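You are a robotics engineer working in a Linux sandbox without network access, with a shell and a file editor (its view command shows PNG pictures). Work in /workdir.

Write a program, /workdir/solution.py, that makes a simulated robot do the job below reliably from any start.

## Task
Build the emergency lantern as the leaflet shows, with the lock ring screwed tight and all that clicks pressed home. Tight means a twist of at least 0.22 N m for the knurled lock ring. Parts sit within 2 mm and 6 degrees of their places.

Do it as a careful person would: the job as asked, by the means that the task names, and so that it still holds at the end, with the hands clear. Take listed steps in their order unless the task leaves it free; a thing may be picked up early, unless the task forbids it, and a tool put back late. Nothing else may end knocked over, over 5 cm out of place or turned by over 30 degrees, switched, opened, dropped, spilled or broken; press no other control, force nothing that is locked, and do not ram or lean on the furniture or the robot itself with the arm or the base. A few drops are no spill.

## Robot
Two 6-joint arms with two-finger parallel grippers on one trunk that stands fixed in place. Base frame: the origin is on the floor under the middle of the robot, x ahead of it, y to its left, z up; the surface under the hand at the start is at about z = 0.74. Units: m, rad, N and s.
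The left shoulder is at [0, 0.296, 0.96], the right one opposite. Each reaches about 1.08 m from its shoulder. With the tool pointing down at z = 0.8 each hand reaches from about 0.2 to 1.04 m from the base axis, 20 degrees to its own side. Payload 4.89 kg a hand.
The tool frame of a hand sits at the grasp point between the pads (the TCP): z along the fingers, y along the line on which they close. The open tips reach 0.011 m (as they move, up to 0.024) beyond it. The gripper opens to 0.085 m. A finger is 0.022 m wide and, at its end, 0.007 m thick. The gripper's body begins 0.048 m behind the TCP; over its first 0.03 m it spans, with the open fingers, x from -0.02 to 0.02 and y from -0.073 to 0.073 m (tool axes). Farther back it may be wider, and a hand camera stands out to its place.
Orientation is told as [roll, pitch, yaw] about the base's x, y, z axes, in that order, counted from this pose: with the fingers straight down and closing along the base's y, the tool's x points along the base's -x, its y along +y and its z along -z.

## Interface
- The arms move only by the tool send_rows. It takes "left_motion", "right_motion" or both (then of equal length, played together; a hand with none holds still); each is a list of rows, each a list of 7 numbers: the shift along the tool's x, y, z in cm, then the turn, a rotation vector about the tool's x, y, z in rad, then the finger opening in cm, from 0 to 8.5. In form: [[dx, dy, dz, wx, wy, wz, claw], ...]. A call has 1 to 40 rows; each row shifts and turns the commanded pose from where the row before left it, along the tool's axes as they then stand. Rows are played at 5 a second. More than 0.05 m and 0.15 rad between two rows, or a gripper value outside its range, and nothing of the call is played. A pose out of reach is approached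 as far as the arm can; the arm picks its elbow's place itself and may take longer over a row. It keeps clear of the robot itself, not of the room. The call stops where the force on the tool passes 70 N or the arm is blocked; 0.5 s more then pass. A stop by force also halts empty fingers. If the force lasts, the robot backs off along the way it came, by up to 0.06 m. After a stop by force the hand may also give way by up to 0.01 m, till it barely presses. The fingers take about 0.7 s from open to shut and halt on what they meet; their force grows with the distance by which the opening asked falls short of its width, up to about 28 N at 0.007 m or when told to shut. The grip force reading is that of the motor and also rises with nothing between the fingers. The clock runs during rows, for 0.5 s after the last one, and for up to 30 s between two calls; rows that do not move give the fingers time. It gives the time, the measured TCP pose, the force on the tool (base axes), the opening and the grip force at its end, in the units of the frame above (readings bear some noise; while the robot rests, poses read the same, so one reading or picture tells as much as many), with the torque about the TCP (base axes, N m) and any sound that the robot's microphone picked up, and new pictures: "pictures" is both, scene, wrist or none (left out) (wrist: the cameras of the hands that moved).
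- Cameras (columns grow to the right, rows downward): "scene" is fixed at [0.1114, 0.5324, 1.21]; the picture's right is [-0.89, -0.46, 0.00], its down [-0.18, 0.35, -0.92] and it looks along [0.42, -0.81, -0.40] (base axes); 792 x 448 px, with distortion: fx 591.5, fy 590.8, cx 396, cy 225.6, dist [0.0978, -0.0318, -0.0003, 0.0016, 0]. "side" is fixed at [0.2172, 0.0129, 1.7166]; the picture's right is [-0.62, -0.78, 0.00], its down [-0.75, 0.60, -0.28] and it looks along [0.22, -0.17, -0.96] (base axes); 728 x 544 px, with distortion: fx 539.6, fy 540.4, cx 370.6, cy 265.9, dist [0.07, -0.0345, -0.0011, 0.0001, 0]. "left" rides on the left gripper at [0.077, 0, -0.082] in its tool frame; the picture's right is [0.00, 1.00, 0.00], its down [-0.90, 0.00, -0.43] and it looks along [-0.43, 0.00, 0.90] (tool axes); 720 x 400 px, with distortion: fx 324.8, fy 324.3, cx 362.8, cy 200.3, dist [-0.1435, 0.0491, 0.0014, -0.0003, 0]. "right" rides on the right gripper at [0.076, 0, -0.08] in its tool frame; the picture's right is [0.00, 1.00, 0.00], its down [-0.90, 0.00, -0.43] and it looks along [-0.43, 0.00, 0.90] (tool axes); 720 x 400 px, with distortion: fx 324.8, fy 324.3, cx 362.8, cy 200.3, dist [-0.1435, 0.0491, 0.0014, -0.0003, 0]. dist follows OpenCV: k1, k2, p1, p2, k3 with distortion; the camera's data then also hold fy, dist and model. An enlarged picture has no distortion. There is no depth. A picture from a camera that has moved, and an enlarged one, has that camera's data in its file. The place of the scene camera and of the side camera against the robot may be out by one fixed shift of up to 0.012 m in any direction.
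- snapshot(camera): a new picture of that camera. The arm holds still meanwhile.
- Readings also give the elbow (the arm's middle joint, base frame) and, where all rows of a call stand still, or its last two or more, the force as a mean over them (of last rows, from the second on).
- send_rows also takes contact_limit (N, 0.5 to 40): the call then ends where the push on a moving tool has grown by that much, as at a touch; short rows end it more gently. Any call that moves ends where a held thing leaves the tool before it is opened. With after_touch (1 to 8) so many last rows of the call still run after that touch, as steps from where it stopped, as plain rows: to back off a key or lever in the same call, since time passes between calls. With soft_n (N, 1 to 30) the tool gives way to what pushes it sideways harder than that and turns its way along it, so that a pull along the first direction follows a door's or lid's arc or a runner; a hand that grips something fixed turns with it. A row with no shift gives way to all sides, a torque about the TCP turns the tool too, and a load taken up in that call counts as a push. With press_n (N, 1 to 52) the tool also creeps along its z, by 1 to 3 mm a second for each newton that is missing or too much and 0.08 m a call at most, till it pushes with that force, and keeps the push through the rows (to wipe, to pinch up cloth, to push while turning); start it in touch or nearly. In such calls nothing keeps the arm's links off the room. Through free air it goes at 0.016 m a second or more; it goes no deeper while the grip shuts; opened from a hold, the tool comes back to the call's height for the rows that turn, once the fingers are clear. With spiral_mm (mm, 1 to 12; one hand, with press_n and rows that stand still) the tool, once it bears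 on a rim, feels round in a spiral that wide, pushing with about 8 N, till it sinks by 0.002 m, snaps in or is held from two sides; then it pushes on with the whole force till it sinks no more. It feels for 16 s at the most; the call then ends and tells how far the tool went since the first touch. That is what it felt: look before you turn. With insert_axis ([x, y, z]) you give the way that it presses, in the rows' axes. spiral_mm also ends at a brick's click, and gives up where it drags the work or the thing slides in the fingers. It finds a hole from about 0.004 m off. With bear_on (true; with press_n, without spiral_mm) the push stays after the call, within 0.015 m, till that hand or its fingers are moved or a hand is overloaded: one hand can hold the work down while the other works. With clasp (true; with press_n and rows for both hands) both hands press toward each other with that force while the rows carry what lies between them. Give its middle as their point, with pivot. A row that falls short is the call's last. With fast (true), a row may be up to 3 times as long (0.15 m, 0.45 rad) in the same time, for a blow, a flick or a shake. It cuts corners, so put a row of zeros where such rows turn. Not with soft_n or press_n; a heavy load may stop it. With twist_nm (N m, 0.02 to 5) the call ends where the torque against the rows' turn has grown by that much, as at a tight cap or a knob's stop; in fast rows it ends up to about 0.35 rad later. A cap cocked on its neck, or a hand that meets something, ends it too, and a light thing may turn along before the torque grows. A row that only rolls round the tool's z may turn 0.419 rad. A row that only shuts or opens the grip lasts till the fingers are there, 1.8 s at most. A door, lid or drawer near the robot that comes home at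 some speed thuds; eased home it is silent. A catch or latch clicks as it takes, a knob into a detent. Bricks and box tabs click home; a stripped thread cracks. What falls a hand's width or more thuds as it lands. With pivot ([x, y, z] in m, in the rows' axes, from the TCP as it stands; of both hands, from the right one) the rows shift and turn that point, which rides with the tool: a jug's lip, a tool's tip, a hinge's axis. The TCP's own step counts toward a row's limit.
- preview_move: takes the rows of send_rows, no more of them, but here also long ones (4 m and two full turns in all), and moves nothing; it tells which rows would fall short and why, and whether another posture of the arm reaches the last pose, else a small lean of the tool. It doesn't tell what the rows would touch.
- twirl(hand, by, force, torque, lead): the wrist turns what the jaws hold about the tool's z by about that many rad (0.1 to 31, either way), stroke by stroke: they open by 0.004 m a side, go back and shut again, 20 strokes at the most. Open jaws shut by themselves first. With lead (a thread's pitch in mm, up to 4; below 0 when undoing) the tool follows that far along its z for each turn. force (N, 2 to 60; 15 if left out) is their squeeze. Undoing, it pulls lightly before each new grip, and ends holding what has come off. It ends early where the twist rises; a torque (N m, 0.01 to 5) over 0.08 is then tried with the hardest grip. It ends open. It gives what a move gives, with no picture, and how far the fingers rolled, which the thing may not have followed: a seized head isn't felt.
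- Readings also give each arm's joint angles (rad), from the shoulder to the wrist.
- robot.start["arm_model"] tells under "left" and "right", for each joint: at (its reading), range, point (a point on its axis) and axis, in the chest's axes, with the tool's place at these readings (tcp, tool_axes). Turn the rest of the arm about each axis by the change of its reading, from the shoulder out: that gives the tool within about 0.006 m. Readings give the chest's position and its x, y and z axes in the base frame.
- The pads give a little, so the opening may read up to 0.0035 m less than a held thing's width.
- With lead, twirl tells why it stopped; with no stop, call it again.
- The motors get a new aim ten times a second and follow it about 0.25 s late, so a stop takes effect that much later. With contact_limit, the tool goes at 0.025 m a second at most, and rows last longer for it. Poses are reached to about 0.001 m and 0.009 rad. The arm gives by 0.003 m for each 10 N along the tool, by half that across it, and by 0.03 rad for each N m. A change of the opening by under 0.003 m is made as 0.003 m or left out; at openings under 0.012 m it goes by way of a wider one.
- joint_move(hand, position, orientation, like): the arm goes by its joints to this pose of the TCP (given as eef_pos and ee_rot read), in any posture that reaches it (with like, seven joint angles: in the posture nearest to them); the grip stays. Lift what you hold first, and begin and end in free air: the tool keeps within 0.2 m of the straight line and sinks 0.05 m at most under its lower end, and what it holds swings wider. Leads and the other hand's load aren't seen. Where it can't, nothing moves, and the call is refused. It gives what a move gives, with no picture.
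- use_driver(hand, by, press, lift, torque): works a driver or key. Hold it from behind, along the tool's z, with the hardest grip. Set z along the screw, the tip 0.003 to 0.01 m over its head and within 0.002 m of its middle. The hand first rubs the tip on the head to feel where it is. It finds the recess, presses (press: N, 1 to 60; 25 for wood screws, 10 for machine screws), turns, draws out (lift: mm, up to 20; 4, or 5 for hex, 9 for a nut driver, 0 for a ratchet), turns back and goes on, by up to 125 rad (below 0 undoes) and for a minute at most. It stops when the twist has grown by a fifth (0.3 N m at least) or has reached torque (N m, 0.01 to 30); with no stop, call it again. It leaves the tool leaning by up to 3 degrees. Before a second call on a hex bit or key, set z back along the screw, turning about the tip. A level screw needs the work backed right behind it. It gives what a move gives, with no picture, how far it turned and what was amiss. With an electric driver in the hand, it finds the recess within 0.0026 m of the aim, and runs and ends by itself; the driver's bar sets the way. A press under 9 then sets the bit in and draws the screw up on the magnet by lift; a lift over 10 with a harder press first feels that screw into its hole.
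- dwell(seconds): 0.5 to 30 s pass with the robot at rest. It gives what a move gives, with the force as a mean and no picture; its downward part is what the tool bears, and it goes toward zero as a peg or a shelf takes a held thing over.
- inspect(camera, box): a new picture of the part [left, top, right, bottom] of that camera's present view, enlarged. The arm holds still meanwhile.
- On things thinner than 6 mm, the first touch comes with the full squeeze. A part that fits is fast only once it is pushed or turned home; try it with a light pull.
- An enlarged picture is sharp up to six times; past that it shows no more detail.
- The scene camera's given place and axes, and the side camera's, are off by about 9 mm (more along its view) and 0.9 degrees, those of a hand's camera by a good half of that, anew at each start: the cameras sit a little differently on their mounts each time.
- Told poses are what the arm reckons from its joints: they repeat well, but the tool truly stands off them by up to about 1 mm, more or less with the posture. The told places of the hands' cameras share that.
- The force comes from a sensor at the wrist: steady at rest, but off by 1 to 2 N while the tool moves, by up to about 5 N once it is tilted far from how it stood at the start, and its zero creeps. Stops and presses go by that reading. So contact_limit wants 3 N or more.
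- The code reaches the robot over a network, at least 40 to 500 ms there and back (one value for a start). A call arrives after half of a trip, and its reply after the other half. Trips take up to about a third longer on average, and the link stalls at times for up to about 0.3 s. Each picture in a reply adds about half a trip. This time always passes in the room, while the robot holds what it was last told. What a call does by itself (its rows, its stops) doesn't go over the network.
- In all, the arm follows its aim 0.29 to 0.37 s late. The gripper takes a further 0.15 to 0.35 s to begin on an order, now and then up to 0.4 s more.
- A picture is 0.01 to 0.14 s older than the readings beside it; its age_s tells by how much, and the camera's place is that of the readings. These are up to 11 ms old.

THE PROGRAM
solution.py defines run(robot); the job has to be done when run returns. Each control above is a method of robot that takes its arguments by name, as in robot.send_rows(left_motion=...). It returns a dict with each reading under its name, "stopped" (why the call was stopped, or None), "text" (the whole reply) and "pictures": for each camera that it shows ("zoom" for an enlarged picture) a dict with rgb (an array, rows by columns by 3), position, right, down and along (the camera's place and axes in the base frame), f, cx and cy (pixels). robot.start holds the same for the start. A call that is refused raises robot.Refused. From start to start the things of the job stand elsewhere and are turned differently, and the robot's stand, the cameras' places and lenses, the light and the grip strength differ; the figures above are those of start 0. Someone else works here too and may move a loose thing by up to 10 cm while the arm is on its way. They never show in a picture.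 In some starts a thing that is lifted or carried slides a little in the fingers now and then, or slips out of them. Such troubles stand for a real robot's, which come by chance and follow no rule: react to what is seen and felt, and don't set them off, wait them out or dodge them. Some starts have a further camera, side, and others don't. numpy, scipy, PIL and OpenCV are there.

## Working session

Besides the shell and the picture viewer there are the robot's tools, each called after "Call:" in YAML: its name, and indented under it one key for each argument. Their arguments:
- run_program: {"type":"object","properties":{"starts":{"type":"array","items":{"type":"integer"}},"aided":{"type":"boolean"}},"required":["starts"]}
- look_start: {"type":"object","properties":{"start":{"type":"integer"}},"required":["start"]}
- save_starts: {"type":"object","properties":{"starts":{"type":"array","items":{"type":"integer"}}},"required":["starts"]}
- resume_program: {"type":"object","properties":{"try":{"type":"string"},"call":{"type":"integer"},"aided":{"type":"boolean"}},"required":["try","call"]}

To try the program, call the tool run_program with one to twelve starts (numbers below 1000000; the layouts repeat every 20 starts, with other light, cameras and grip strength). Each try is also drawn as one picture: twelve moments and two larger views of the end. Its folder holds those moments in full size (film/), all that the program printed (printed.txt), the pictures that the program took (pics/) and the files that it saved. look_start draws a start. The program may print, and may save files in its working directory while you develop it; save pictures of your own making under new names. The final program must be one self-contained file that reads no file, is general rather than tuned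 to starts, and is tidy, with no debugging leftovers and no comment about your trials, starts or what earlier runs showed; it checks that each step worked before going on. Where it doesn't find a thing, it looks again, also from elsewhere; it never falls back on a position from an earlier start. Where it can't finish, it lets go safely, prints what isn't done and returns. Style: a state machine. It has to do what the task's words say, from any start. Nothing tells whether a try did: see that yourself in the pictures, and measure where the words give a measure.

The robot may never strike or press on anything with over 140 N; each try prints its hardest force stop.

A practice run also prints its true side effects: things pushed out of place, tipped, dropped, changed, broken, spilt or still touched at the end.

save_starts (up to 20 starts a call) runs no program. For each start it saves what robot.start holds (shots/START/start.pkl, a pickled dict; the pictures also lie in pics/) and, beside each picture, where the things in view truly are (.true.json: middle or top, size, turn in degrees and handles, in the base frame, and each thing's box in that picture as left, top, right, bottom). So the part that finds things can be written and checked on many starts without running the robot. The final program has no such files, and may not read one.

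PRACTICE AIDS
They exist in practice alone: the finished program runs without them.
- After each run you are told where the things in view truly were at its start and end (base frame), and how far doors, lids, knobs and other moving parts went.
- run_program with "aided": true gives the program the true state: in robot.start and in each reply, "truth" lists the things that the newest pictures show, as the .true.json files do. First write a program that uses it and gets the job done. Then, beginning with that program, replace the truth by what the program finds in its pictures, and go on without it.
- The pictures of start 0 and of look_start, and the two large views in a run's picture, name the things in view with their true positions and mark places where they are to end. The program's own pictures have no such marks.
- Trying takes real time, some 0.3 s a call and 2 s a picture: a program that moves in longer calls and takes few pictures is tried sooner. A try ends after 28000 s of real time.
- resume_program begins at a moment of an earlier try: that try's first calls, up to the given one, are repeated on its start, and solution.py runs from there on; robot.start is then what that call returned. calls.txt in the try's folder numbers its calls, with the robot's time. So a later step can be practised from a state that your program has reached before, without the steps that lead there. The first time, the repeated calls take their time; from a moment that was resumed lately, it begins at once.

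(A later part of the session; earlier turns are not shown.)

```bash
cd /workdir; cat src/d_arm.py
```

```text
# ---------------------------------------------------------------- arms

class Link:
    """The connection to the robot; it keeps the newest reply."""

    def __init__(self, robot):
        self.robot, self.reply = robot, robot.start
        self.latched = False  # whether a catch has been heard to take, and none to let go since

    def call(self, control, **arguments):
        try:
            self.reply = {**self.reply, **getattr(self.robot, control)(**arguments)}
        except self.robot.Refused as refusal:
            raise Trouble(f'{control} was refused: {refusal}') from refusal
        for sound in re.findall('snap|click|pop', ' '.join(re.findall('^heard.*', self.reply['text'], re.M))):
            self.latched = sound != 'pop'
        return self.reply


class Arm:
    UPPER, FORE, OFFSET, WRIST, HAND = 0.425, 0.392, 0.134, 0.1, 0.242

    def __init__(self, link, name):
        start = link.robot.start
        model = start['arm_model'][name]
        self.link, self.name, self.side = link, name, 1 if name == 'left' else -1
        self.base = np.add(start['chest position'], model['point'][0])
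        self.rest = hand_down(self.base + [0.25, 0, 0.17])  # where the hand waits while the other one works
        self.limits = np.delete(np.array(model['range']), 2, 0)
        self.limits[2, 0], self.limits[4] = 0.15, (0.3, np.pi - 0.3)  # not with the elbow or the wrist stretched out
        self.lens = start['pictures'][name]
        self.camera = Camera()
        self.opening, self.aimed = WIDE_OPEN, self.tool
        self.part, self.grip = None, None  # what the hand holds, and the tool's pose in its frame
        self.span, self.imprint = 0, None  # the opening, and how the part looked, when it was taken

    def reading(self, key):
        return np.array(self.link.reply[f'{self.name}_{key}'])

    @property
    def tool(self):
        return pose(self.reading('eef_pos'), Rotation.from_euler('xyz', self.reading('ee_rot')).as_matrix() @ TOOL_DOWN)

    @property
    def width(self):
        return float(self.reading('width'))

    @property
    def carried(self):
        return self.tool @ inverse(self.grip)

    @property
    def slipped(self):
        """Whether the fingers have shut further than what they held would let them."""
        return self.part is not None and self.width < min(0.5 * self.span, self.span - 0.6 * MM)

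    @property
    def load(self):
        """Points on what the hand holds, in the tool's frame."""
        return apply(inverse(self.grip), self.part.mesh.cloud(8 * MM)) if self.part else np.zeros((0, 3))

    def posture(self, tools):
        """For tool poses (..., 4, 4): the joint angles, how far they are from their limits, and points along the links."""
        x, z = tools[..., :3, 0], tools[..., :3, 2]
        centre = tools[..., :3, 3] - self.HAND * z
        out = centre - self.base
        radius = np.maximum(norm(out[..., :2]), 1.01 * self.OFFSET)
        heading = np.arctan2(out[..., 1], out[..., 0]) + self.side * np.arcsin(self.OFFSET / radius)
        ahead = np.stack([np.cos(heading), np.sin(heading), 0 * heading], -1)
        left = np.cross(UP, ahead)
        wrist_axis = unit(np.cross(z, left))
        wrist = centre - self.WRIST * wrist_axis
        reach, height = ((wrist - self.base) * ahead).sum(-1), wrist[..., 2] - self.base[2]
        elbow = np.arccos(np.clip((reach ** 2 + height ** 2 - self.UPPER ** 2 - self.FORE ** 2)
                                  / (2 * self.UPPER * self.FORE), -1, 1))
        shoulder = np.arctan2(reach, height) - np.arctan2(self.FORE * np.sin(elbow), self.UPPER + self.FORE * np.cos(elbow))
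        pitch = shoulder + elbow + np.arctan2(wrist_axis[..., 2], (wrist_axis * ahead).sum(-1))
        bend = np.arccos(np.clip(-self.side * (z * left).sum(-1), -1, 1))
        roll = self.side * np.arctan2((np.cross(wrist_axis, x) * z).sum(-1), -(wrist_axis * x).sum(-1))
        angles = np.stack([-self.side * heading, shoulder, elbow, pitch, bend, roll], -1)
        spare = np.minimum(angles - self.limits[:, 0], self.limits[:, 1] - angles).min(-1)
        outward = self.side * left
        joint = self.base + self.UPPER * (np.sin(shoulder)[..., None] * ahead + np.cos(shoulder)[..., None] * UP)
        housing = wrist + self.OFFSET * outward
        links = [joint + 0.015 * outward, (joint + housing) / 2, housing + 0.015 * outward, (housing + wrist) / 2,
                 wrist - 0.012 * wrist_axis, (wrist + centre) / 2, centre - 0.012 * z, centre + 0.06 * z]
        return angles, spare, np.stack(links, -2)

    def line(self, start, goal, step=0.045, angle=0.14):
        """Poses from start (left out) to goal, turning the way round that the last joint allows."""
        (lean_a, yaw_a), (lean_b, yaw_b) = (lean_and_yaw(T[:3, :3] @ TOOL_DOWN) for T in (start, goal))
        change = np.diff(self.posture(np.array([start, goal]))[0], axis=0)[0]
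        by_joints = self.side * (change[5] - change[0])
        yaw = by_joints + wrapped(yaw_b - yaw_a - by_joints)
        shift = goal[:3, 3] - start[:3, 3]
        count = int(np.ceil(max(norm(shift) / step, (norm(lean_b - lean_a) + abs(yaw)) / angle, 1e-6)))
        shares = (np.r_[0.5:count, count] if count > 2 else np.arange(1, count + 1)) / count
        return [pose(start[:3, 3] + s * shift, turn(lean_a + s * (lean_b - lean_a)) @ turn([0, 0, yaw_a + s * yaw]) @ TOOL_DOWN)
                for s in shares]

    def send(self, rows, **options):
        """Plays rows of (shift, turn) with the present opening; returns why they were stopped, if they were."""
        for row in rows:
            self.aimed = self.aimed @ pose(row[:3], turn(row[3:]))
        rows = [[*(100 * float(v) for v in row[:3]), *map(float, row[3:]), 100 * self.opening] for row in rows]
        for k in range(0, len(rows), 40):
            if self.link.call('send_rows', **{f'{self.name}_motion': rows[k:k + 40]}, **options)['stopped']:
                break
        # The arm lands within a step of its resolution from the aim; only a larger miss is taken in full.
        miss = twist(inverse(self.aimed) @ self.tool)
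        miss *= np.repeat([1 if norm(part) > step else 0.25 for part, step in ((miss[:3], MM), (miss[3:], 0.009))], 3)
        self.aimed = self.aimed @ pose(miss[:3], turn(miss[3:]))
        if self.slipped:
            raise Missing(self.part)
        return self.link.reply['stopped']

    def follow(self, poses, **options):
        steps = [twist(inverse(a) @ b) for a, b in zip([self.aimed] + poses, poses)]
        return self.send(steps + [np.zeros(6)] * 2, **options)

    def glide(self, *goals, step=0.045):
        """Moves through free air along straight lines."""
        poses = []
        for goal in goals:
            poses += self.line(poses[-1] if poses else self.aimed, goal, step)
        stopped = self.follow(poses)
        if stopped:
            raise Trouble(stopped)

    def aim(self, goal):
        """Goes slowly to a pose close by, and makes up for a miss."""
        for _ in range(3):
            self.glide(goal, step=0.015)
            distance, angle = apart(self.tool, goal)
            if distance < 0.75 * MM and angle < 0.008:
                break

    def feel(self, goal, limit, step=2 * MM):
        """Moves straight toward a pose until the push has grown by limit; returns whether it did."""
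        return bool(self.follow(self.line(self.aimed, goal, step), contact_limit=limit))

    def set_opening(self, opening):
        self.opening = float(np.clip(opening, 0, WIDE_OPEN))
        return self.send([np.zeros(6)] * 2)

    def preview(self, tool):
        """The camera's whole view as it would be with the hand at that pose, for its geometry only."""
        lens, held = self.lens, [(self.part.mesh, tool @ inverse(self.grip))]
        return View(lens['rgb'], lens['f'], (lens['cx'], lens['cy']), tool, self.width, self.camera, held)

    def picture(self, centre=None, size=None, box=None):
        """An enlarged picture about `size` high round a point, or of a box of the plain picture."""
        lens = self.lens
        if box is None:
            point = apply(inverse(self.tool @ self.camera.mount), centre)
            depth = max(point[2], 0.05)
            middle = cv2.projectPoints(np.array([[*point[:2], depth]]), np.zeros(3), np.zeros(3),
                                       np.array([[lens['f'], 0, lens['cx']], [0, lens['f'], lens['cy']], [0, 0, 1]]),
                                       np.array(lens['dist']))[0].ravel()
            whole = np.array(lens['rgb'].shape[1::-1])
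            half = whole / 2 * np.clip(size * lens['f'] / depth / whole[1], 1 / 6, 1)
            middle = np.clip(middle, half, whole - half)
            box = [*(middle - half), *(middle + half)]
        for _ in range(3):
            before = self.tool
            shot = self.link.call('inspect', camera=self.name, box=[int(round(v)) for v in box])['pictures']['zoom']
            distance, angle = apart(before, self.tool)
            if distance < 0.25 * MM and angle < 0.0021:
                break
        held = [(self.part.mesh, self.carried)] if self.part else []
        return View(shot['rgb'], shot['f'], (shot['cx'], shot['cy']), self.tool, self.width, self.camera, held)
```

```bash
cd /workdir; cat src/e_bench.py
```

```text
# ---------------------------------------------------------------- the bench

class Bench:
    """What is known to stand where."""

    def __init__(self):
        self.boards, self.poses, self.built = [], {}, []
        self.snags = []  # poses at which a hand has failed to take hold

    @property
    def gap(self):
        """The middle of the strip of table between the boards."""
        return (self.boards[0][:3, 3] + self.boards[1][:3, 3]) / 2

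    def things(self, *without):
        return [(PARTS[name].mesh, T) for name, T in self.poses.items() if name not in without] + list(zip(STANDS, self.boards))

    def group(self, name):
        """The parts that move together with this one."""
        return self.built if name in self.built else [name]

    def put(self, name, T):
        change = T @ inverse(self.poses.setdefault(name, T))
        for member in self.group(name):
            self.poses[member] = change @ self.poses[member]

    def seat(self, part):
        return self.poses[part.host] @ part.seat if part.host else self.work_spot(part)

    def seated(self, part, T):
        seat = self.seat(part)
        return norm(apply(T, part.middle) - apply(seat, part.middle)) < 2.5 * MM and part.same_way(T, seat, 0.1)

    def work_spot(self, part):
        """Where the lantern is built: on the table between the boards, clear of loose parts."""
        terrain, points = Terrain(self, part.name), part.mesh.cloud(8 * MM)
        spots = [self.gap + [x, y, 0] for x in (-0.07, -0.05, -0.09, -0.02, 0.02) for y in (0.01, -0.015, 0.035)]
        return pose(max(spots, key=lambda spot: sum(terrain.room(points + spot, margin).min() > -MM for margin in (4, 12, 22))))


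@lru_cache(None)
def hand_points(narrow_mm, wide_mm):
    """Points on the finger ends, close together, and on the rest of the hand, as it goes from one opening to another."""
    fine = np.vstack([gripper_mesh(opening).cloud(3 * MM) for opening in {narrow_mm, wide_mm}])
    coarse, limit = gripper_mesh(wide_mm).cloud(8 * MM), tip_of(wide_mm * MM) - 30 * MM
    return np.float32(fine[fine[:, 2] > limit]), np.float32(coarse[coarse[:, 2] <= limit])


class Terrain:
    """How high everything stands, as a map, with the leaflet, the cloth and the wall as places to keep out of."""

    def __init__(self, bench, *without):
        right = bench.boards[0][:3, 3]
        self.corner = right[:2] + [-0.45, -0.3]
        x, y = np.ogrid[-0.45:0.45:MM, -0.3:0.9:MM]
        leaflet = np.minimum((x - 0.195) * 2.1, 0.27) * ((y > -0.03) & (y < 0.48))
        cloth = np.minimum(2 * np.minimum(y - 0.62, x + 0.06), 0.14)
        self.heights = np.float32(TABLE + np.maximum(np.maximum(leaflet, cloth), y < -0.243))
        self.wall, self.snags = right[1] - 0.243, bench.snags
        drawn = np.zeros_like(self.heights)
        faces = np.concatenate([apply(T, mesh.points)[mesh.quads[mesh.normals @ T[2, :3] > 0.05]]
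                                for mesh, T in bench.things(*without) + [(BOARD.mesh, T) for T in bench.boards]])
        for face in faces[np.argsort(faces[..., 2].max(1))]:
            cv2.fillConvexPoly(drawn, np.int32((face[:, 1::-1] - self.corner[::-1]) / MM * 16), float(face[:, 2].max()), shift=4)
        self.heights = np.maximum(self.heights, drawn)
        self.widened = {0: self.heights}

    def room(self, points, margin_mm):
        """How far points are above whatever stands within a margin of them."""
        if margin_mm not in self.widened:
            form = cv2.MORPH_ELLIPSE if margin_mm < 8 else cv2.MORPH_RECT
            self.widened[margin_mm] = cv2.dilate(self.heights, cv2.getStructuringElement(form, (2 * margin_mm + 1,) * 2))
        i, j = (np.clip(((points[..., k] - float(self.corner[k])) / MM + 0.5).astype(np.int32), 0, self.heights.shape[k] - 1) for k in (0, 1))
        return points[..., 2] - self.widened[margin_mm][i, j]

    def clears(self, tools, points, margin_mm, over):
        """For each tool pose, whether the points of the hand keep clear."""
        tools = np.float32(tools)
        return self.room(points @ tools[:, :3, :3].transpose(0, 2, 1) + tools[:, None, :3, 3], margin_mm).min(1) > over

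    def reachable(self, arm, tools, reserve=1):
        """For each tool pose, whether the arm gets there with its links clear; a goal wants more reserve than a path."""
        _, spare, links = arm.posture(tools)
        from_other_hand = norm(np.minimum(links - arm.rest[:3, 3] * [1, -1, 1], [np.inf, np.inf, 0])).min(-1)
        return (spare > 0.04 + 0.11 * reserve) & (self.room(links, 40).min(-1) > 0.04 + 0.01 * reserve) \
            & (links[..., 1].min(-1) > self.wall + 0.062 + 0.003 * reserve) & (from_other_hand > 0.14 + 0.03 * reserve)

    def passable(self, arm, tools, margin_mm, reserve=1):
        """For each tool pose, whether the arm and the hand, with what it holds, have room there."""
        points = np.vstack([gripper_mesh(round(opening / MM)).cloud(8 * MM) for opening in {arm.width, arm.opening}] + [arm.load])
        return self.reachable(arm, tools, reserve) & self.clears(tools, points, margin_mm, margin_mm * MM)

    def route(self, arm, goal):
        """Way points to a goal: straight if that is free, else up, over and down."""
        start = arm.tool

        def free(a, b, margin_mm, floor=0.):
            tools = np.array([a] + arm.line(a, b, 0.015, 0.1))
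            lowest = (tools[:, 2, :3] @ np.vstack([arm.load, [0, 0, 0.025]]).T).min(1) + tools[:, 2, 3]
            return lowest.min() > floor and self.passable(arm, tools, margin_mm, 0).all()

        def drawn_in(T, height, pull):
            toward = unit((arm.base - T[:3, 3]) * [1, 1, 0]) + [0, 0.5 * (T[1, 3] < self.wall + 0.2), 0]
            return pose([*(T[:3, 3] + pull * toward)[:2], max(height, T[2, 3])], T[:3, :3])

        # Long moves stay higher than any loose part, which may have been put somewhere else meanwhile.
        floor = TABLE + 0.07 if apart(start, goal)[0] > 0.1 else 0
        if free(start, goal, 10, floor):
            return [goal]
        for pull in (0, 0.04, 0.08, 0.14, 0.2):
            for height in np.arange(min(start[2, 3], goal[2, 3]), 1.16, 0.025):
                ups = [[raised(T, 0.5 * max(height - T[2, 3], 0)), drawn_in(T, height, pull)] for T in (start, goal)]
                if free(ups[0][1], ups[1][1], 15, floor) and (pull == 0 or all(free(*pair, 4) for pair in ups)):
                    return (ups[0] + ups[1][::-1] if pull else [ups[0][1], ups[1][1]]) + [goal]
        raise Trouble('there is no free way for the arm')


def way_out(tool):
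    """Upward, as nearly as the hand can go without brushing what lies between its fingers."""
    return unit(UP - tool[..., :3, 1] * tool[..., 2:3, 1])


@dataclass
class Plan:
    arm: Arm
    grip: np.ndarray  # the tool's pose in the part's frame
    width: float
    gap: float  # between each pad and the part as the hand comes down
    origin: np.ndarray  # the part's pose where the hand takes it
    place: np.ndarray  # and where it lets go
    room: float  # how far each pad may back off there
    purpose: str  # 'fit' it in its seat, lay it down to 'regrip' it, or just 'shift' it out of a corner
    cost: float


class Holds:
    """All grips on a part at one pose, and what each would cost each arm; a cost is a lower bound until it is checked."""
    CLEARANCES = (2.5, 1, 0.7, 1), (4, 2, 1.2, 0.3), (7, 4, 2, 0)  # gap, margin beside, margin below, cost

    def __init__(self, terrain, arms, grips, widths, ways, rise):
        self.terrain, self.tools, self.widths = terrain, ways[:, None] @ grips, widths
        tilt = np.arccos(np.clip(-self.tools[..., 2, 2], -1, 1))
        left = (tilt < np.radians(62)) & (abs(self.tools[..., 2, 1]) < 0.45)
        for width in np.unique(self.widths):
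            chosen = left & (self.widths == width)
            corners = np.unique(gripper_mesh(round(width / MM)).points, axis=0)
            left[chosen] = terrain.clears(self.tools[chosen], np.float32(corners), 1, 0.7 * MM)
        self.costs, self.gaps = np.full((len(arms), *left.shape), np.inf), np.zeros(left.shape)
        tools = self.tools[left]
        snagged = sum(3. * ((norm((tools - T)[:, :3, 3]) < 0.012) & (abs((tools * T)[:, :3, 1:3].sum(1)).min(1) > 0.95)) for T in terrain.snags)
        for costs, arm in zip(self.costs, arms):
            angles = arm.posture(tools)[0]
            strain = snagged + 1.5 * tilt[left] ** 2 + 0.8 * ramp(angles[:, 2], 0.8, 0.3) + 0.01 * angles[:, 5] ** 2
            costs[left] = np.where(terrain.reachable(arm, tools) & terrain.reachable(arm, raised(tools, rise)), strain, np.inf)

    @property
    def bounds(self):
        """For each arm and grip, the cost with the part the best way round."""
        return self.costs.min(1)

    def check(self, arms, grips):
        """Works out the room for the best way round of these grips; returns whether that was known of all."""
        ways = self.costs[arms, :, grips].argmin(1)
        ways, grips = np.unique([ways, grips], axis=1)
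        ways, grips = (index[self.gaps[ways, grips] == 0] for index in (ways, grips))
        for width in np.unique(self.widths[grips]):
            chosen = self.widths[grips] == width
            tools, extra, gaps = self.tools[ways[chosen], grips[chosen]], np.full(chosen.sum(), np.inf), np.full(chosen.sum(), -1.)
            left = np.arange(len(tools))
            for gap, beside, below, cost in self.CLEARANCES:
                fingers, body = hand_points(round(width / MM), round(width / MM + 2 * gap))
                for back in (0, 0.02):
                    left = left[self.terrain.clears(shifted(tools[left], back * way_out(tools[left])), fingers, beside, below * MM)]
                left = left[self.terrain.clears(tools[left], body, beside + 3, below * MM + MM)]
                extra[left], gaps[left] = cost, gap * MM
            self.costs[:, ways[chosen], grips[chosen]] += extra
            self.gaps[ways[chosen], grips[chosen]] = gaps
        return not len(grips)

    def chosen(self, arm, grip):
        way = self.costs[arm, :, grip].argmin()
        return self.tools[way, grip], self.gaps[way, grip]


class Planner:
    """Chooses an arm and a grip that suit both where a part lies and where it is to go."""
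    DETOUR = 3  # the cost of setting the part down on the way

    def __init__(self, bench, arms, part):
        self.bench, self.arms, self.part = bench, arms, part
        self.terrain = Terrain(bench, part.name)
        (self.grips, self.widths, self.flaws), self.ways = part.grips, part.symmetries

    def holds(self, T, rise=0.07):
        return Holds(self.terrain, self.arms, self.grips, self.widths, T @ self.ways, rise)

    def free_spots(self, count):
        """Level places to set the part down, with room all round, between the boards if possible."""
        x, y = np.mgrid[-0.15:0.12:0.01, -0.33:0.33:0.01]
        spots = self.bench.gap + np.column_stack([x.ravel(), y.ravel(), 0 * x.ravel()])
        spots[:, 2] -= self.terrain.room(spots, 0)
        rim = np.vstack([circle(share * (self.part.mesh.radius + 5 * MM), n=24) for share in (0.35, 0.7, 1)]) @ np.eye(2, 3)
        spots = spots[(abs(self.terrain.room(spots[:, None] + rim, 2)).max(1) < MM) & (spots[:, 2] < BOARD_TOP + MM)]
        room = sum(self.terrain.room(spots, margin) > -8 * MM for margin in (25, 35, 45, 60, 75)) - 6 * norm(spots - self.bench.gap)
        chosen = []
        for spot in spots[np.argsort(-room)]:
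            if len(chosen) < count and all(norm(spot - other) > 0.1 for other in chosen):
                chosen.append(spot)
        return chosen

    def bounds(self, here, there):
        return here.bounds + there.bounds + self.flaws

    def between(self, here, there, purpose):
        """The cheapest plan with a grip that has room at both ends, or None."""
        while True:
            total = self.bounds(here, there)
            best = np.argsort(total, axis=None)[:min(40, np.isfinite(total).sum())]
            if not len(best):
                return None
            arms, grips = np.unravel_index(best, total.shape)
            if all([end.check(arms[:1], grips[:1]) for end in (here, there)]):
                (tool, gap), (goal, room) = (end.chosen(arms[0], grips[0]) for end in (here, there))
                origin = self.bench.poses[self.part.name]
                grip, gap, room = inverse(origin) @ tool, min(gap, self.part.gap), min(room, self.part.gap)
                return Plan(self.arms[arms[0]], grip, self.widths[grips[0]], gap, origin, goal @ inverse(grip), room, purpose, total.min())
            here.check(arms, grips)
            there.check(arms, grips)

    def cost(self, here, there):
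        plan = self.between(here, there, 'regrip')
        return plan.cost if plan else np.inf

    def plan(self):
        """The first move of the cheapest way to the seat, by way of up to two other places, or None."""
        part, here = self.part, self.holds(self.bench.poses[self.part.name])
        end = self.holds(self.bench.seat(part), part.entry + 0.04)
        plans = [plan for plan in [self.between(here, end, 'fit')] if plan]
        if all(plan.cost > 6.5 for plan in plans):
            turns = [lying(side, k * np.pi / 4) for side in part.stands for k in range(1 if (part.ways, side) == (ROUND, 'bottom') else 8)]
            stops = [self.holds(part.placed(spot, R)) for spot in self.free_spots(3) for R in turns]
            onward = [self.DETOUR + self.cost(stop, end) for stop in stops]
            for stop, rest in zip(stops, onward):
                plan = self.between(here, stop, 'regrip')
                if plan:
                    further = [self.DETOUR + self.bounds(stop, other).min() + last
                               for other, last in zip(stops, onward) if last < rest - self.DETOUR]
                    plan.cost += min([rest] + further)
                    plans.append(plan)
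        plans = [plan for plan in plans if plan.cost < np.inf] or self.shifts()
        return min(plans, key=lambda plan: plan.cost, default=None)

    def shifts(self):
        """Plans that take the part to a free spot, and tip it as far as can be toward a side that it may lie on."""
        part, T = self.part, self.bench.poses[self.part.name]
        (self.grips, self.widths, self.flaws), self.ways = part.pinches(T) or part.grips, np.eye(4)[None]
        here, spots = self.holds(T), self.free_spots(3)
        tipped = [turn(angle * turn(k * np.pi / 4 * UP) @ flattest(T)) @ T[:3, :3] for k in range(8) for angle in (0.8, 1.4, 1.75, 2.05)]
        for R in sorted([part.level(T), T[:3, :3], *tipped], key=part.steadiness, reverse=True) if np.isfinite(here.bounds).any() else ():
            plans = [self.between(here, self.holds(part.placed(spot, turn(yaw * UP) @ R)), 'shift') for spot in spots for yaw in range(6)]
            if any(plans):
                return [plan for plan in plans if plan]
        return []
```

```bash
cd /workdir; cat src/f_workshop.py
```

```text
# ---------------------------------------------------------------- moving and looking

class Workshop:
    """Takes the hands from place to place, looks at things, and keeps the bench up to date."""
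    SEEN = 0.4  # the score from which a part counts as found

    def __init__(self, robot):
        self.link, self.bench = Link(robot), Bench()
        self.arms = self.right, self.left = Arm(self.link, 'right'), Arm(self.link, 'left')

    @property
    def holder(self):
        return next((arm for arm in self.arms if arm.part), None)

    def nearest(self, point):
        return min(self.arms, key=lambda arm: norm(arm.base - point))

    def park(self, arm):
        if apart(arm.tool, arm.rest)[0] > 0.02:
            arm.glide(*Terrain(self.bench).route(arm, arm.rest))

    def travel(self, arm, goal):
        self.park(self.left if arm is self.right else self.right)
        arm.glide(*Terrain(self.bench).route(arm, goal))

    def over(self, arm, tool, way, least):
        """The first pose with room all round on the way out from a pose."""
        tools = np.array([shifted(tool, distance * way) for distance in np.arange(least, 0.17, 0.005)])
        terrain = Terrain(self.bench)
        return tools[np.argmax(terrain.passable(arm, tools, 12, 0) * 2 + terrain.passable(arm, tools, 3, 0))]

    def withdraw(self, arm):
        arm.glide(self.over(arm, arm.tool, UP if arm.part else way_out(arm.tool), 0.02), step=0.015)

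    def overview(self, arm, x, y, yaw):
        """A picture from high over the table, for when nothing is known of it yet."""
        arm.glide(raised(arm.tool, max(0, 1.1 - arm.tool[2, 3])), hand_down([x, y, 1.13], yaw * arm.side))
        return arm.picture(box=[0, 0, 720, 400])

    def calibrate(self, arm):
        """Fits the hand's camera to its finger pads, with the table behind them."""
        attempts = []
        for y, yaw in product((-0.33, -0.22, -0.27) if arm is self.right else (0.1, 0.2, 0), (0, 0.6)):
            arm.camera = Camera()
            arm.camera.balance(self.overview(arm, 0.46, y, yaw).rgb)
            boxes = [170, 190, 570, 400], [110, 220, 340, 400], [400, 220, 630, 400]
            attempts.append((arm.camera.calibrate([arm.picture(box=box) for box in boxes]), arm.camera))
            note('calibrated', arm.name, f'{attempts[-1][0]:.2f}')
            if attempts[-1][0] > 0.72:
                break
        support, arm.camera = max(attempts, key=first)
        if support < 0.5:
            raise Trouble(f'the {arm.name} camera does not show its fingers clearly')

    def find_boards(self):
        views = [arm.picture(box=[0, 0, 720, 400]) for arm in self.arms]
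        for x, yaw in ((0.56, 0), (0.4, 0), (0.5, -0.6), (None, None)):
            self.bench.boards = boards_in(views)
            if self.bench.boards:
                return
            if x:
                views += [self.overview(self.left, x, 0.1, yaw), self.overview(self.right, x, -0.3, yaw)]
        raise Trouble('the parts boards are nowhere to be seen')

    def scan(self, arm, centre, yaws):
        """Pictures of the table round a point, from two or more sides."""
        views, terrain = [], Terrain(self.bench)
        for yaw in yaws:
            ahead = turn(yaw * UP)[:, 0]
            tools = np.array([hand_down(centre - (0.093 + short) * ahead + [0, aside, 0.259], yaw)
                              for aside in (0, 0.03, 0.06, 0.1) for short in (0, 0.04, 0.08)])
            fine = terrain.passable(arm, tools, 15)
            if fine.any():
                self.travel(arm, tools[np.argmax(fine)])
                views += [arm.picture(centre + distance * ahead + 0.01 * UP, 0.23) for distance in (-0.095, 0.085)]
        return views

    def survey(self):
        """Notes where the parts lie."""
        bench = self.bench
        right, middle, left = bench.boards[0][:3, 3], bench.gap, bench.boards[1][:3, 3]
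        views = self.scan(self.right, right, (0, -1.57)) + self.scan(self.right, middle, (-0.6, 1)) + self.scan(self.left, left, (0, 1.57))
        bench.boards = [Search(BOARD, views, []).fitted(T, (8, 4, 2, 1), [0.01, 0.01, 0.5 * MM, 0.001, 0.001, 0.05])[1] for T in bench.boards]
        for name in EASIEST_FIRST:
            centre = right if name in LAMP_PARTS else middle if name == 'chassis' else left
            score, T = self.search(PARTS[name], views).within(centre[:2] - [0.19, 0.21], centre[:2] + [0.18, 0.21], PARTS[name].rests)[0]
            note('survey', name, score, T, [])
            if score > 0.6 * self.SEEN:
                bench.poses[name] = T

    def search(self, part, views, *without):
        return Search(part, views, self.bench.things(part.name, *without))

    def areas(self, part):
        """Yields (views, low corner, high corner): round the place where a part was last seen, then all over the bench."""
        bench = self.bench
        last = bench.poses[part.name][:3, 3] * [1, 1, 0] + TABLE * UP if part.name in bench.poses else bench.gap
        others = [bench.gap + [x, y, 0] for x, y in ((0, 0), (0, -0.22), (0, 0.22), (-0.2, -0.17), (-0.2, 0.17))]
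        for centre, reach in ((last, 0.14), *((centre, 0.21) for centre in sorted(others, key=lambda centre: norm(centre - last)))):
            arm = self.holder or self.nearest(centre)
            yield self.scan(arm, centre, np.array([-0.7, 0.2, 1.2]) * arm.side), centre[:2] - reach, centre[:2] + reach

    def sightings(self, part, views, low, high):
        """The likeliest (score, T) of a loose part in an area: lying as usual, lying any other way, or lying on the lantern."""
        bench, search, found = self.bench, self.search(part, views), [(0, None)]
        tops = [bench.poses[name][2, 3] + height for name, height in (('chassis', 0.016), ('deck', 0.012)) if name in bench.built]
        tries = [(low, high, part.rests), (low, high, tuple(side for side in SIDES if side not in part.rests))]
        tries += [(*(bench.poses['chassis'][:2, 3] + [[-0.07], [0.07]]), tuple(SIDES), top) for top in tops[-1:]]
        for where in tries:
            if found[0][0] < 1.5 * self.SEEN:
                found = sorted(found + search.within(*where), key=first, reverse=True)
        note('find', part.name, *found[0], views)
        kept = []
        for score, T in found:
            if score > 0.3 * self.SEEN and all(norm(apply(T - other, part.middle)) > 0.6 * part.mesh.radius for _, other in kept):
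                kept.append((score, T))
        return kept

    def review(self, views, *without):
        """Notes the loose parts that the views show a little off their places; takes out and returns those that are gone."""
        poses, gone = self.bench.poses, {}
        for part in [PARTS[name] for name in poses if name not in (*self.bench.built, *without)]:
            search, before = self.search(part, views, *without), poses[part.name]
            if edge_support(part.mesh, before, search.showing(before), search.blockers)[2] > 6 * part.mesh.radius:
                score, T = max(search.fitted(before), search.fitted(before, (6, 4, 2, 1)), key=first)
                if score < 0.6 * self.SEEN:
                    gone[part] = poses.pop(part.name)
                elif score > search.judged(before)[0] + 0.15:
                    poses[part.name] = T
        return gone

    def find(self, part):
        """Looks for a loose part, and for any others that turn out to have been knocked or moved."""
        poses, tried = self.bench.poses, []
        for views, low, high in self.areas(part):
            gone = self.review(views, part.name)
            poses.pop(part.name, None)
            found = self.sightings(part, views, low, high)
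            for other, before in gone.items():
                sightings = self.sightings(other, views, before[:2, 3] - 0.1, before[:2, 3] + 0.1)
                poses[other.name] = next((T for score, T in sightings if score > 0.75 * self.SEEN), before)
            for T in [T for _, T in found if all(norm(apply(T - other, part.middle)) > 0.01 for other in tried)][:2]:
                poses[part.name] = T
                tried.append(T)
                if self.study(self.nearest(T[:3, 3]), part):
                    return
                del poses[part.name]
        raise Trouble(f'the {part.name} is nowhere to be seen')

    def find_lantern(self):
        """Looks for what is built so far, by its outermost large part."""
        bench = self.bench
        part = PARTS['shell' if 'shell' in bench.built else 'chassis']
        before, shape = bench.poses[part.name], CASE if 'deck' in bench.built else part
        for views, low, high in self.areas(part):
            score, T = self.search(shape, views, *bench.built).within(low, high, ('bottom',), before[2, 3])[0]
            note('lantern', part.name, score, T, views)
            if score > 0.5 * self.SEEN:
                yaw = lean_and_yaw(before[:3, :3])[1]
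                yaw += wrapped(2 * (lean_and_yaw(T[:3, :3])[1] - yaw)) / 2
                bench.put(part.name, pose([*apply(T, shape.middle)[:2], before[2, 3]], turn(yaw * UP)))
                return self.refit(part, views)
        raise Trouble('the lantern is nowhere to be seen')

    def viewpoints(self, arm, part, count, face=np.zeros(3)):
        """Poses from which the hand's camera sees a part close up, from sides as different as can be; the first one shows its face."""
        point, radius = apply(self.bench.poses[part.name], part.mesh.middle), part.mesh.radius
        options = list(product(np.arange(12) * np.pi / 6, (0.35, 0), (0, 0.04, 0.09), (0, -0.07, 0.07)))
        tools = np.array([hand_down(point, yaw) @ pose(R=turn([0, -lean, 0])) @ pose([0, aside, -0.055 - radius - back])
                          for yaw, lean, back, aside in options])
        rays = unit((tools @ arm.camera.mount)[:, :3, 3] - point)
        sight = Terrain(self.bench, part.name).room(point + rays[:, None] * np.arange(radius, 0.15, 0.005)[:, None], 2)
        costs = np.array([0.5 * (0.35 - lean) + 4 * back + 2 * abs(aside) for _, lean, back, aside in options]) + (sight.min(1) < 0)
        costs[~Terrain(self.bench).passable(arm, tools, 15)] = np.inf
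        chosen = []
        for _ in range(count):
            best = np.argmin(costs + 1.5 * np.max(rays @ rays[chosen].T, axis=1, initial=0) - (not chosen) * rays @ face)
            if costs[best] < np.inf:
                chosen.append(best)
                costs[best] = np.inf
        rolls = arm.posture(tools)[0][:, 5]
        return tools[sorted(chosen, key=lambda k: -abs(rolls[k] - rolls[chosen].min()))]

    def picture_of(self, arm, part):
        T = arm.carried if part is arm.part else self.bench.poses[part.name]
        return arm.picture(apply(T, part.mesh.middle), 0.025 + 1.7 * part.mesh.radius)

    def study(self, arm, part):
        """Looks at a loose part from three sides and notes how it lies; returns whether it is there."""
        bench, views, before = self.bench, [], self.bench.poses[part.name]
        for tool in self.viewpoints(arm, part, 3):
            self.travel(arm, tool)
            views.append(self.picture_of(arm, part))
        search = self.search(part, views)
        score, T = search.polished(search.fitted(before, (4, 2, 1, 0.6)))
        if score < 1.5 * self.SEEN:
            afresh = search.around(apply(T if score > self.SEEN else before, part.middle))
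            afresh = search.polished(afresh) if afresh[0] > 0.5 * score else afresh
            score, T = afresh if afresh[0] > score + 0.05 else (score, T)
        note('locate', part.name, score, T, views)
        twin = TWINS.get(part.name)
        if score > self.SEEN and twin and twin not in bench.built:
            rival, T_twin = self.search(PARTS[twin], views, part.name).turned_right(T)
            if rival > score + 0.02:
                bench.poses[part.name], bench.poses[twin] = bench.poses.get(twin, T), T_twin
                return False
        if score > self.SEEN:
            bench.poses[part.name] = T
        return score > self.SEEN

    def locate(self, arm, part):
        if not self.study(arm, part):
            raise Missing(part)

    def refit(self, part, views):
        """Notes where a part is now, which may have shifted and turned a little, but has not tipped."""
        search = self.search(part, views)
        score, T = search.fitted(self.bench.poses[part.name], (3, 1.5, 0.8, 0.5), (3 * MM, 3 * MM, 0.7 * MM, 1e-4, 1e-4, 0.04))
        note('refit', part.name, score, T, views, self.bench.poses[part.name])
        note('outline', f'{search.outline(T):.2f}')
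        if search.outline(T) < self.SEEN:
            raise Missing(part)
        self.bench.put(part.name, T)

    def confirm(self, arm, part):
        """Makes sure with one more picture that nobody has moved a loose part since it was located."""
        search, before = self.search(part, [self.picture_of(arm, part)]), self.bench.poses[part.name]
        score, T = search.fitted(before, (2, 1, 0.5), (2 * MM, 2 * MM, 0.01 * MM, 1e-4, 1e-4, 0.01))
        note('refit', part.name, score, T, search.views, before)
        note('outline', f'{search.outline(T):.2f}')
        if search.outline(T) < 0.5 or norm(apply(T, part.middle) - apply(before, part.middle)) > 2.5 * MM:
            raise Missing(part)

    def outlook(self, arm, hover, host):
        """A pose near hover, with the hand turned the same way, from which the fingers hide little of the host."""
        aside = unit(hover[:3, 1] * [1, 1, 0])
        ahead, T = np.cross(UP, aside), self.bench.poses[host.name]
        tools = np.array([shifted(hover, 0.05 * UP + x * ahead + y * aside) for y in (0, -0.06, 0.06) for x in (-0.03, 0.02, -0.07, 0.06)])
        tools, shown = [*tools[Terrain(self.bench).passable(arm, tools, 12)], hover], []
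        for view in map(arm.preview, tools):
            edges = Edges(view, host.mesh, T, view.hand + self.bench.things(host.name), 150)
            normals = edges.normals[edges.outline]
            shown.append(np.linalg.eigvalsh(normals.T @ normals)[0] * edges.spacing / view.scale(T[:3, 3]))
        note('shown', f'{(np.array(shown) / MM).round().astype(int)}')
        return tools[np.argmax(np.array(shown) >= 0.6 * max(shown))]

    def check_grip(self, arm, closely=False):
        """Looks at how the part sits between the fingers; returns whether it has slid."""
        part = arm.part
        view = self.picture_of(arm, part)
        move = arm.imprint.follow(view, self.bench.things())
        if move is not None:
            arm.grip = arm.grip @ inverse(move)
        if move is not None or closely:
            search, frame, slack = self.search(part, [view]), view.tool @ pose(0.012 * UP), (0.12 * MM, 0.15 * MM, 0.08 * MM, 0.002, 0.003, 0.002)
            fits = [search.judged(fit(part.mesh, shifted(arm.carried, off * MM * view.pose[:3, 1]), [view], frame, slack,
                                      np.array([1, 0.6, 0.4]) * MM, search.blockers)) for off in (0, -1, 1)]
            score, T = max((fits[0][0] + 0.2, fits[0][1]), *fits[1:], key=first)
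            note('grip', part.name, score, T, [view], arm.carried, frame)
            arm.grip = inverse(T) @ view.tool
        note('held', part.name, 0, arm.carried, [] if closely or move is not None else [view])
        return move is not None


class Handling(Workshop):
    """Picks parts up, sets them down and fits them."""
    HOME = 2.3 * MM  # how far over its seat a part may feel to be and still count as home
    TIGHT = 0.3  # the least twist that the ring has to stand, in N m: what is asked, and the thread's friction

    def pick(self, part, plan):
        arm = plan.arm
        arm.opening = min(plan.width + 2 * plan.gap, WIDE_OPEN)
        tool = plan.origin @ plan.grip
        way = way_out(tool)
        self.travel(arm, self.over(arm, tool, way, 0.03))
        self.confirm(arm, part)
        arm.aim(shifted(tool, (norm((arm.tool - tool)[:3, 3]) - 8 * MM) * way))
        self.bench.snags.append(tool)
        arm.feel(tool, 5, 4 * MM)
        note('reach', tool, arm)
        if norm((arm.tool - tool)[:3, 3]) > 3 * MM:
            raise Trouble(f'the fingers met something on the way to the {part.name}')
        off = twist(inverse(tool) @ arm.tool) * [1, 0, 1, 0, 1, 0]
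        arm.set_opening(0)
        note('closed', tool, arm)
        narrowest = part.size.min() if plan.purpose == 'shift' else plan.width
        if not narrowest - 4 * MM < arm.width < plan.width + 1.5 * MM:
            raise Trouble(f'the fingers did not close on the {part.name}')
        arm.part, arm.grip, arm.span = part, plan.grip @ pose(off[:3], turn(off[3:])), arm.width
        del self.bench.poses[part.name], self.bench.snags[-1]
        view = self.picture_of(arm, part)
        note('taken', part.name, 0, arm.carried, [view])
        arm.imprint = Imprint(view, (part.mesh, arm.carried), self.search(part, [view]).blockers(view))
        arm.feel(raised(arm.aimed, 0.015), 15, 3 * MM)
        arm.glide(self.over(arm, arm.tool, UP, 0.02))
        self.check_grip(arm, closely=plan.purpose != 'shift')

    def unload(self, arm):
        """Notes that the hand holds its part no longer."""
        self.bench.poses[arm.part.name], arm.part = arm.carried, None

    def release(self, arm, room):
        self.unload(arm)
        arm.set_opening(arm.width + 2 * room)
        self.withdraw(arm)

    def set_down(self, plan):
        arm = plan.arm
        self.travel(arm, self.over(arm, plan.place @ arm.grip, UP, 0.03))
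        self.check_grip(arm)
        arm.aim(raised(plan.place @ arm.grip, 12 * MM))
        arm.feel(raised(plan.place @ arm.grip, -4 * MM), 3, MM)
        note('down', plan.place @ arm.grip, arm)
        self.release(arm, plan.room)

    def push(self, arm, level, force):
        """Pushes straight down with that force; returns how far above a level the hand comes to rest."""
        arm.feel(raised(arm.aimed, level - arm.aimed[2, 3] - 3 * MM - 0.4 * MM * force), force, 1.5 * MM)
        note('push', raised(arm.aimed, level - arm.aimed[2, 3]), arm, force)
        return arm.tool[2, 3] - level

    def insert(self, plan, way):
        """Puts the part in the hand into its seat, turned that way round."""
        arm, part = plan.arm, plan.arm.part
        host = PARTS[part.host]

        def goal(height=0.):
            return raised(self.bench.seat(part) @ way @ arm.grip, height)

        hover = self.over(arm, goal(), UP, part.entry + 0.02)
        self.travel(arm, self.outlook(arm, hover, host))
        self.refit(host, [self.picture_of(arm, host)])
        self.check_grip(arm)
        self.travel(arm, goal(hover[2, 3] - goal()[2, 3]))
        for _ in range(3):
            arm.aim(goal(part.entry + 4 * MM))
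            if not self.check_grip(arm):
                break
        note('aim', goal(), arm)
        level, captive = goal()[2, 3] + part.loose, np.clip((part.entry - part.loose) / 2, self.HOME, 4 * MM)
        proud = self.push(arm, level, 5)
        if proud > MM:
            proud = self.push(arm, level, 10)
        # A part wedged on the lead-in slips in as the hand gives way sideways; one on the rim has to feel for the hole.
        for limit, rows, means in ((self.HOME, 10, dict(soft_n=1.5)), (captive, 2, dict(spiral_mm=3))):
            if proud > limit and not self.link.latched:
                arm.send([np.zeros(6)] * rows, press_n=11, insert_axis=(-arm.tool[2, :3]).tolist(), **means)
                note('spiral' if rows == 2 else 'soft', goal(), arm, 11)
                proud = self.push(arm, level, 4)
        if proud > captive and not self.link.latched:
            raise Trouble(f'the {part.name} does not go into its seat')
        self.release(arm, plan.room)
        self.bench.poses[part.name] = self.bench.seat(part) @ way

    def handiest(self, options):
        """Of lists of tool poses, one that an arm reaches in full, and that arm."""
        terrain = Terrain(self.bench)
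        found = [(abs(arm.posture(tools)[0][:, 5]).max() + 5 * apart(arm.tool, tools[0])[0], arm, tools)
                 for tools in options for arm in self.arms if terrain.reachable(arm, np.vstack([tools, raised(tools, 0.06)])).all()]
        if not found:
            raise Trouble('no hand gets at the lantern')
        return min(found, key=first)[1:]

    def press(self, part):
        """Presses on a part with the finger tips until it has clicked and sinks no further."""
        height, opening = np.array(part.press) * MM
        seat, terrain = self.bench.seat(part), Terrain(self.bench, part.name)
        fingers, body = hand_points(round(opening / MM), round(opening / MM))
        yaws = np.arange(4) * np.pi / 2 if opening == 0 else (0, np.pi)
        for aside in np.array([0, 3, 6]) * MM * np.sign(part.seat[0, 3]):
            tools = np.array([seat @ hand_down([aside, 0, height + tip_of(opening)], yaw) for yaw in yaws])
            tools = tools[terrain.clears(raised(tools, 2 * MM), fingers, 2, 0) & terrain.clears(tools, body, 3, MM)]
            if len(tools):
                break
        arm, (tool,) = self.handiest(tools[:, None])
        arm.opening = opening
        self.travel(arm, self.over(arm, tool, UP, part.loose + 0.02))
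        for attempt, force in enumerate((22, 22, 26, 28, 34, 36, None)):
            arm.aim(raised(tool, part.loose + 5 * MM))
            proud = self.push(arm, tool[2, 3], 4)
            if not force or not -self.HOME < proud < part.loose + self.HOME + MM or self.link.latched and proud < self.HOME:
                break
            if attempt % 2 and not opening:
                # Giving way sideways lets a part that is wedged on the lead-in of its socket slip to the middle.
                arm.send([np.zeros(6)] * 10, press_n=force, soft_n=1.5)
                note('soft', tool, arm, force)
                arm.glide(raised(arm.tool, 2 * MM), step=0.004)
            else:
                self.push(arm, tool[2, 3], force)
        self.withdraw(arm)
        if abs(proud) > self.HOME or not self.link.latched:
            raise Trouble(f'the {part.name} does not click home')

    def screw(self, ring):
        """Turns the ring down in strokes that miss the fuse holder, bearing on it so that the lantern stays put."""
        seat, width, stroke = self.bench.seat(ring), ring.size[0], 1.4
        sweeps = [np.array([seat @ hand_down((5 * MM + tip_of(width)) * UP, middle + share * stroke) for share in (0.5, 0, -0.5)])
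                  for middle in (0, np.pi)]
        arm, (start, _, _) = self.handiest(sweeps)
        arm.opening = width + 10 * MM
        self.travel(arm, self.over(arm, start, UP, 0.03))
        arm.aim(raised(start, 0.02))
        if arm.feel(start, 5, 4 * MM):
            raise Trouble('the fingers met something on the way to the ring')
        for _ in range(18):
            arm.aim(start)
            zero = arm.reading('moment')[2]
            arm.set_opening(0)
            if abs(arm.width - width) > 3.5 * MM:
                raise Trouble('the fingers did not close on the ring')
            arm.send([np.zeros(6)] * 3, press_n=12)
            arm.send([[0, 0, 0, 0, 0, stroke / 20]] * 20, press_n=12, twist_nm=0.15)
            # A stop by twist turns the hand back a little, so the last degrees go in short steps without one.
            most = 0
            for _ in range(10):
                note('stroke', start, arm, round(arm.reading('moment')[2] - zero, 2))
                now = arm.reading('moment')[2] - zero
                slipping, most = now < most > self.TIGHT, max(most, now)
                if slipping or now > 1.25 * self.TIGHT or apart(arm.tool, start)[1] > stroke - 0.05:
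                    break
                arm.send([[0, 0, 0, 0, 0, 0.02]] * 2 + [np.zeros(6)] * 2, press_n=11)
            arm.set_opening(width + 10 * MM)
            if most > self.TIGHT:
                return self.withdraw(arm)
        raise Trouble('the ring does not get tight')

    def verify(self, arm, part):
        """Looks from two sides at whether a part sits in its seat."""
        host = PARTS[part.host]
        views, wide, arm.opening = [], [], WIDE_OPEN
        face = self.bench.poses[part.name][:3, :3] @ SIDES['front'] * (part.ways == 1 and not part.press)
        for tool in self.viewpoints(arm, part, 2, face):
            self.travel(arm, tool)
            views.append(self.picture_of(arm, part))
            wide.append(self.picture_of(arm, host))
        self.refit(host, wide)
        expected, search = self.bench.poses[part.name], self.search(part, views)
        score, T = search.fitted(expected, (1.5, 1, 0.6), np.repeat([0.6 * MM, 0.01], 3))
        note('seated', part.name, score, T, views, expected)
        note('outline', f'{search.outline(T):.2f}')
        score, T = max((score + 0.15, T), *(search.fitted(raised(expected, rise), (4, 2, 1, 0.5)) for rise in (0, 5 * MM)), key=first)
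        note('free', part.name, score, T, [], expected)
        if search.outline(T) < self.SEEN or not self.bench.seated(part, T):
            raise Trouble(f'the {part.name} does not sit in its seat')
        if not part.loose and not part.same_way(search.turned_right(T, bias=0.15)[1], T, 0.5):
            raise Trouble(f'the {part.name} looks to be the wrong way round')
```

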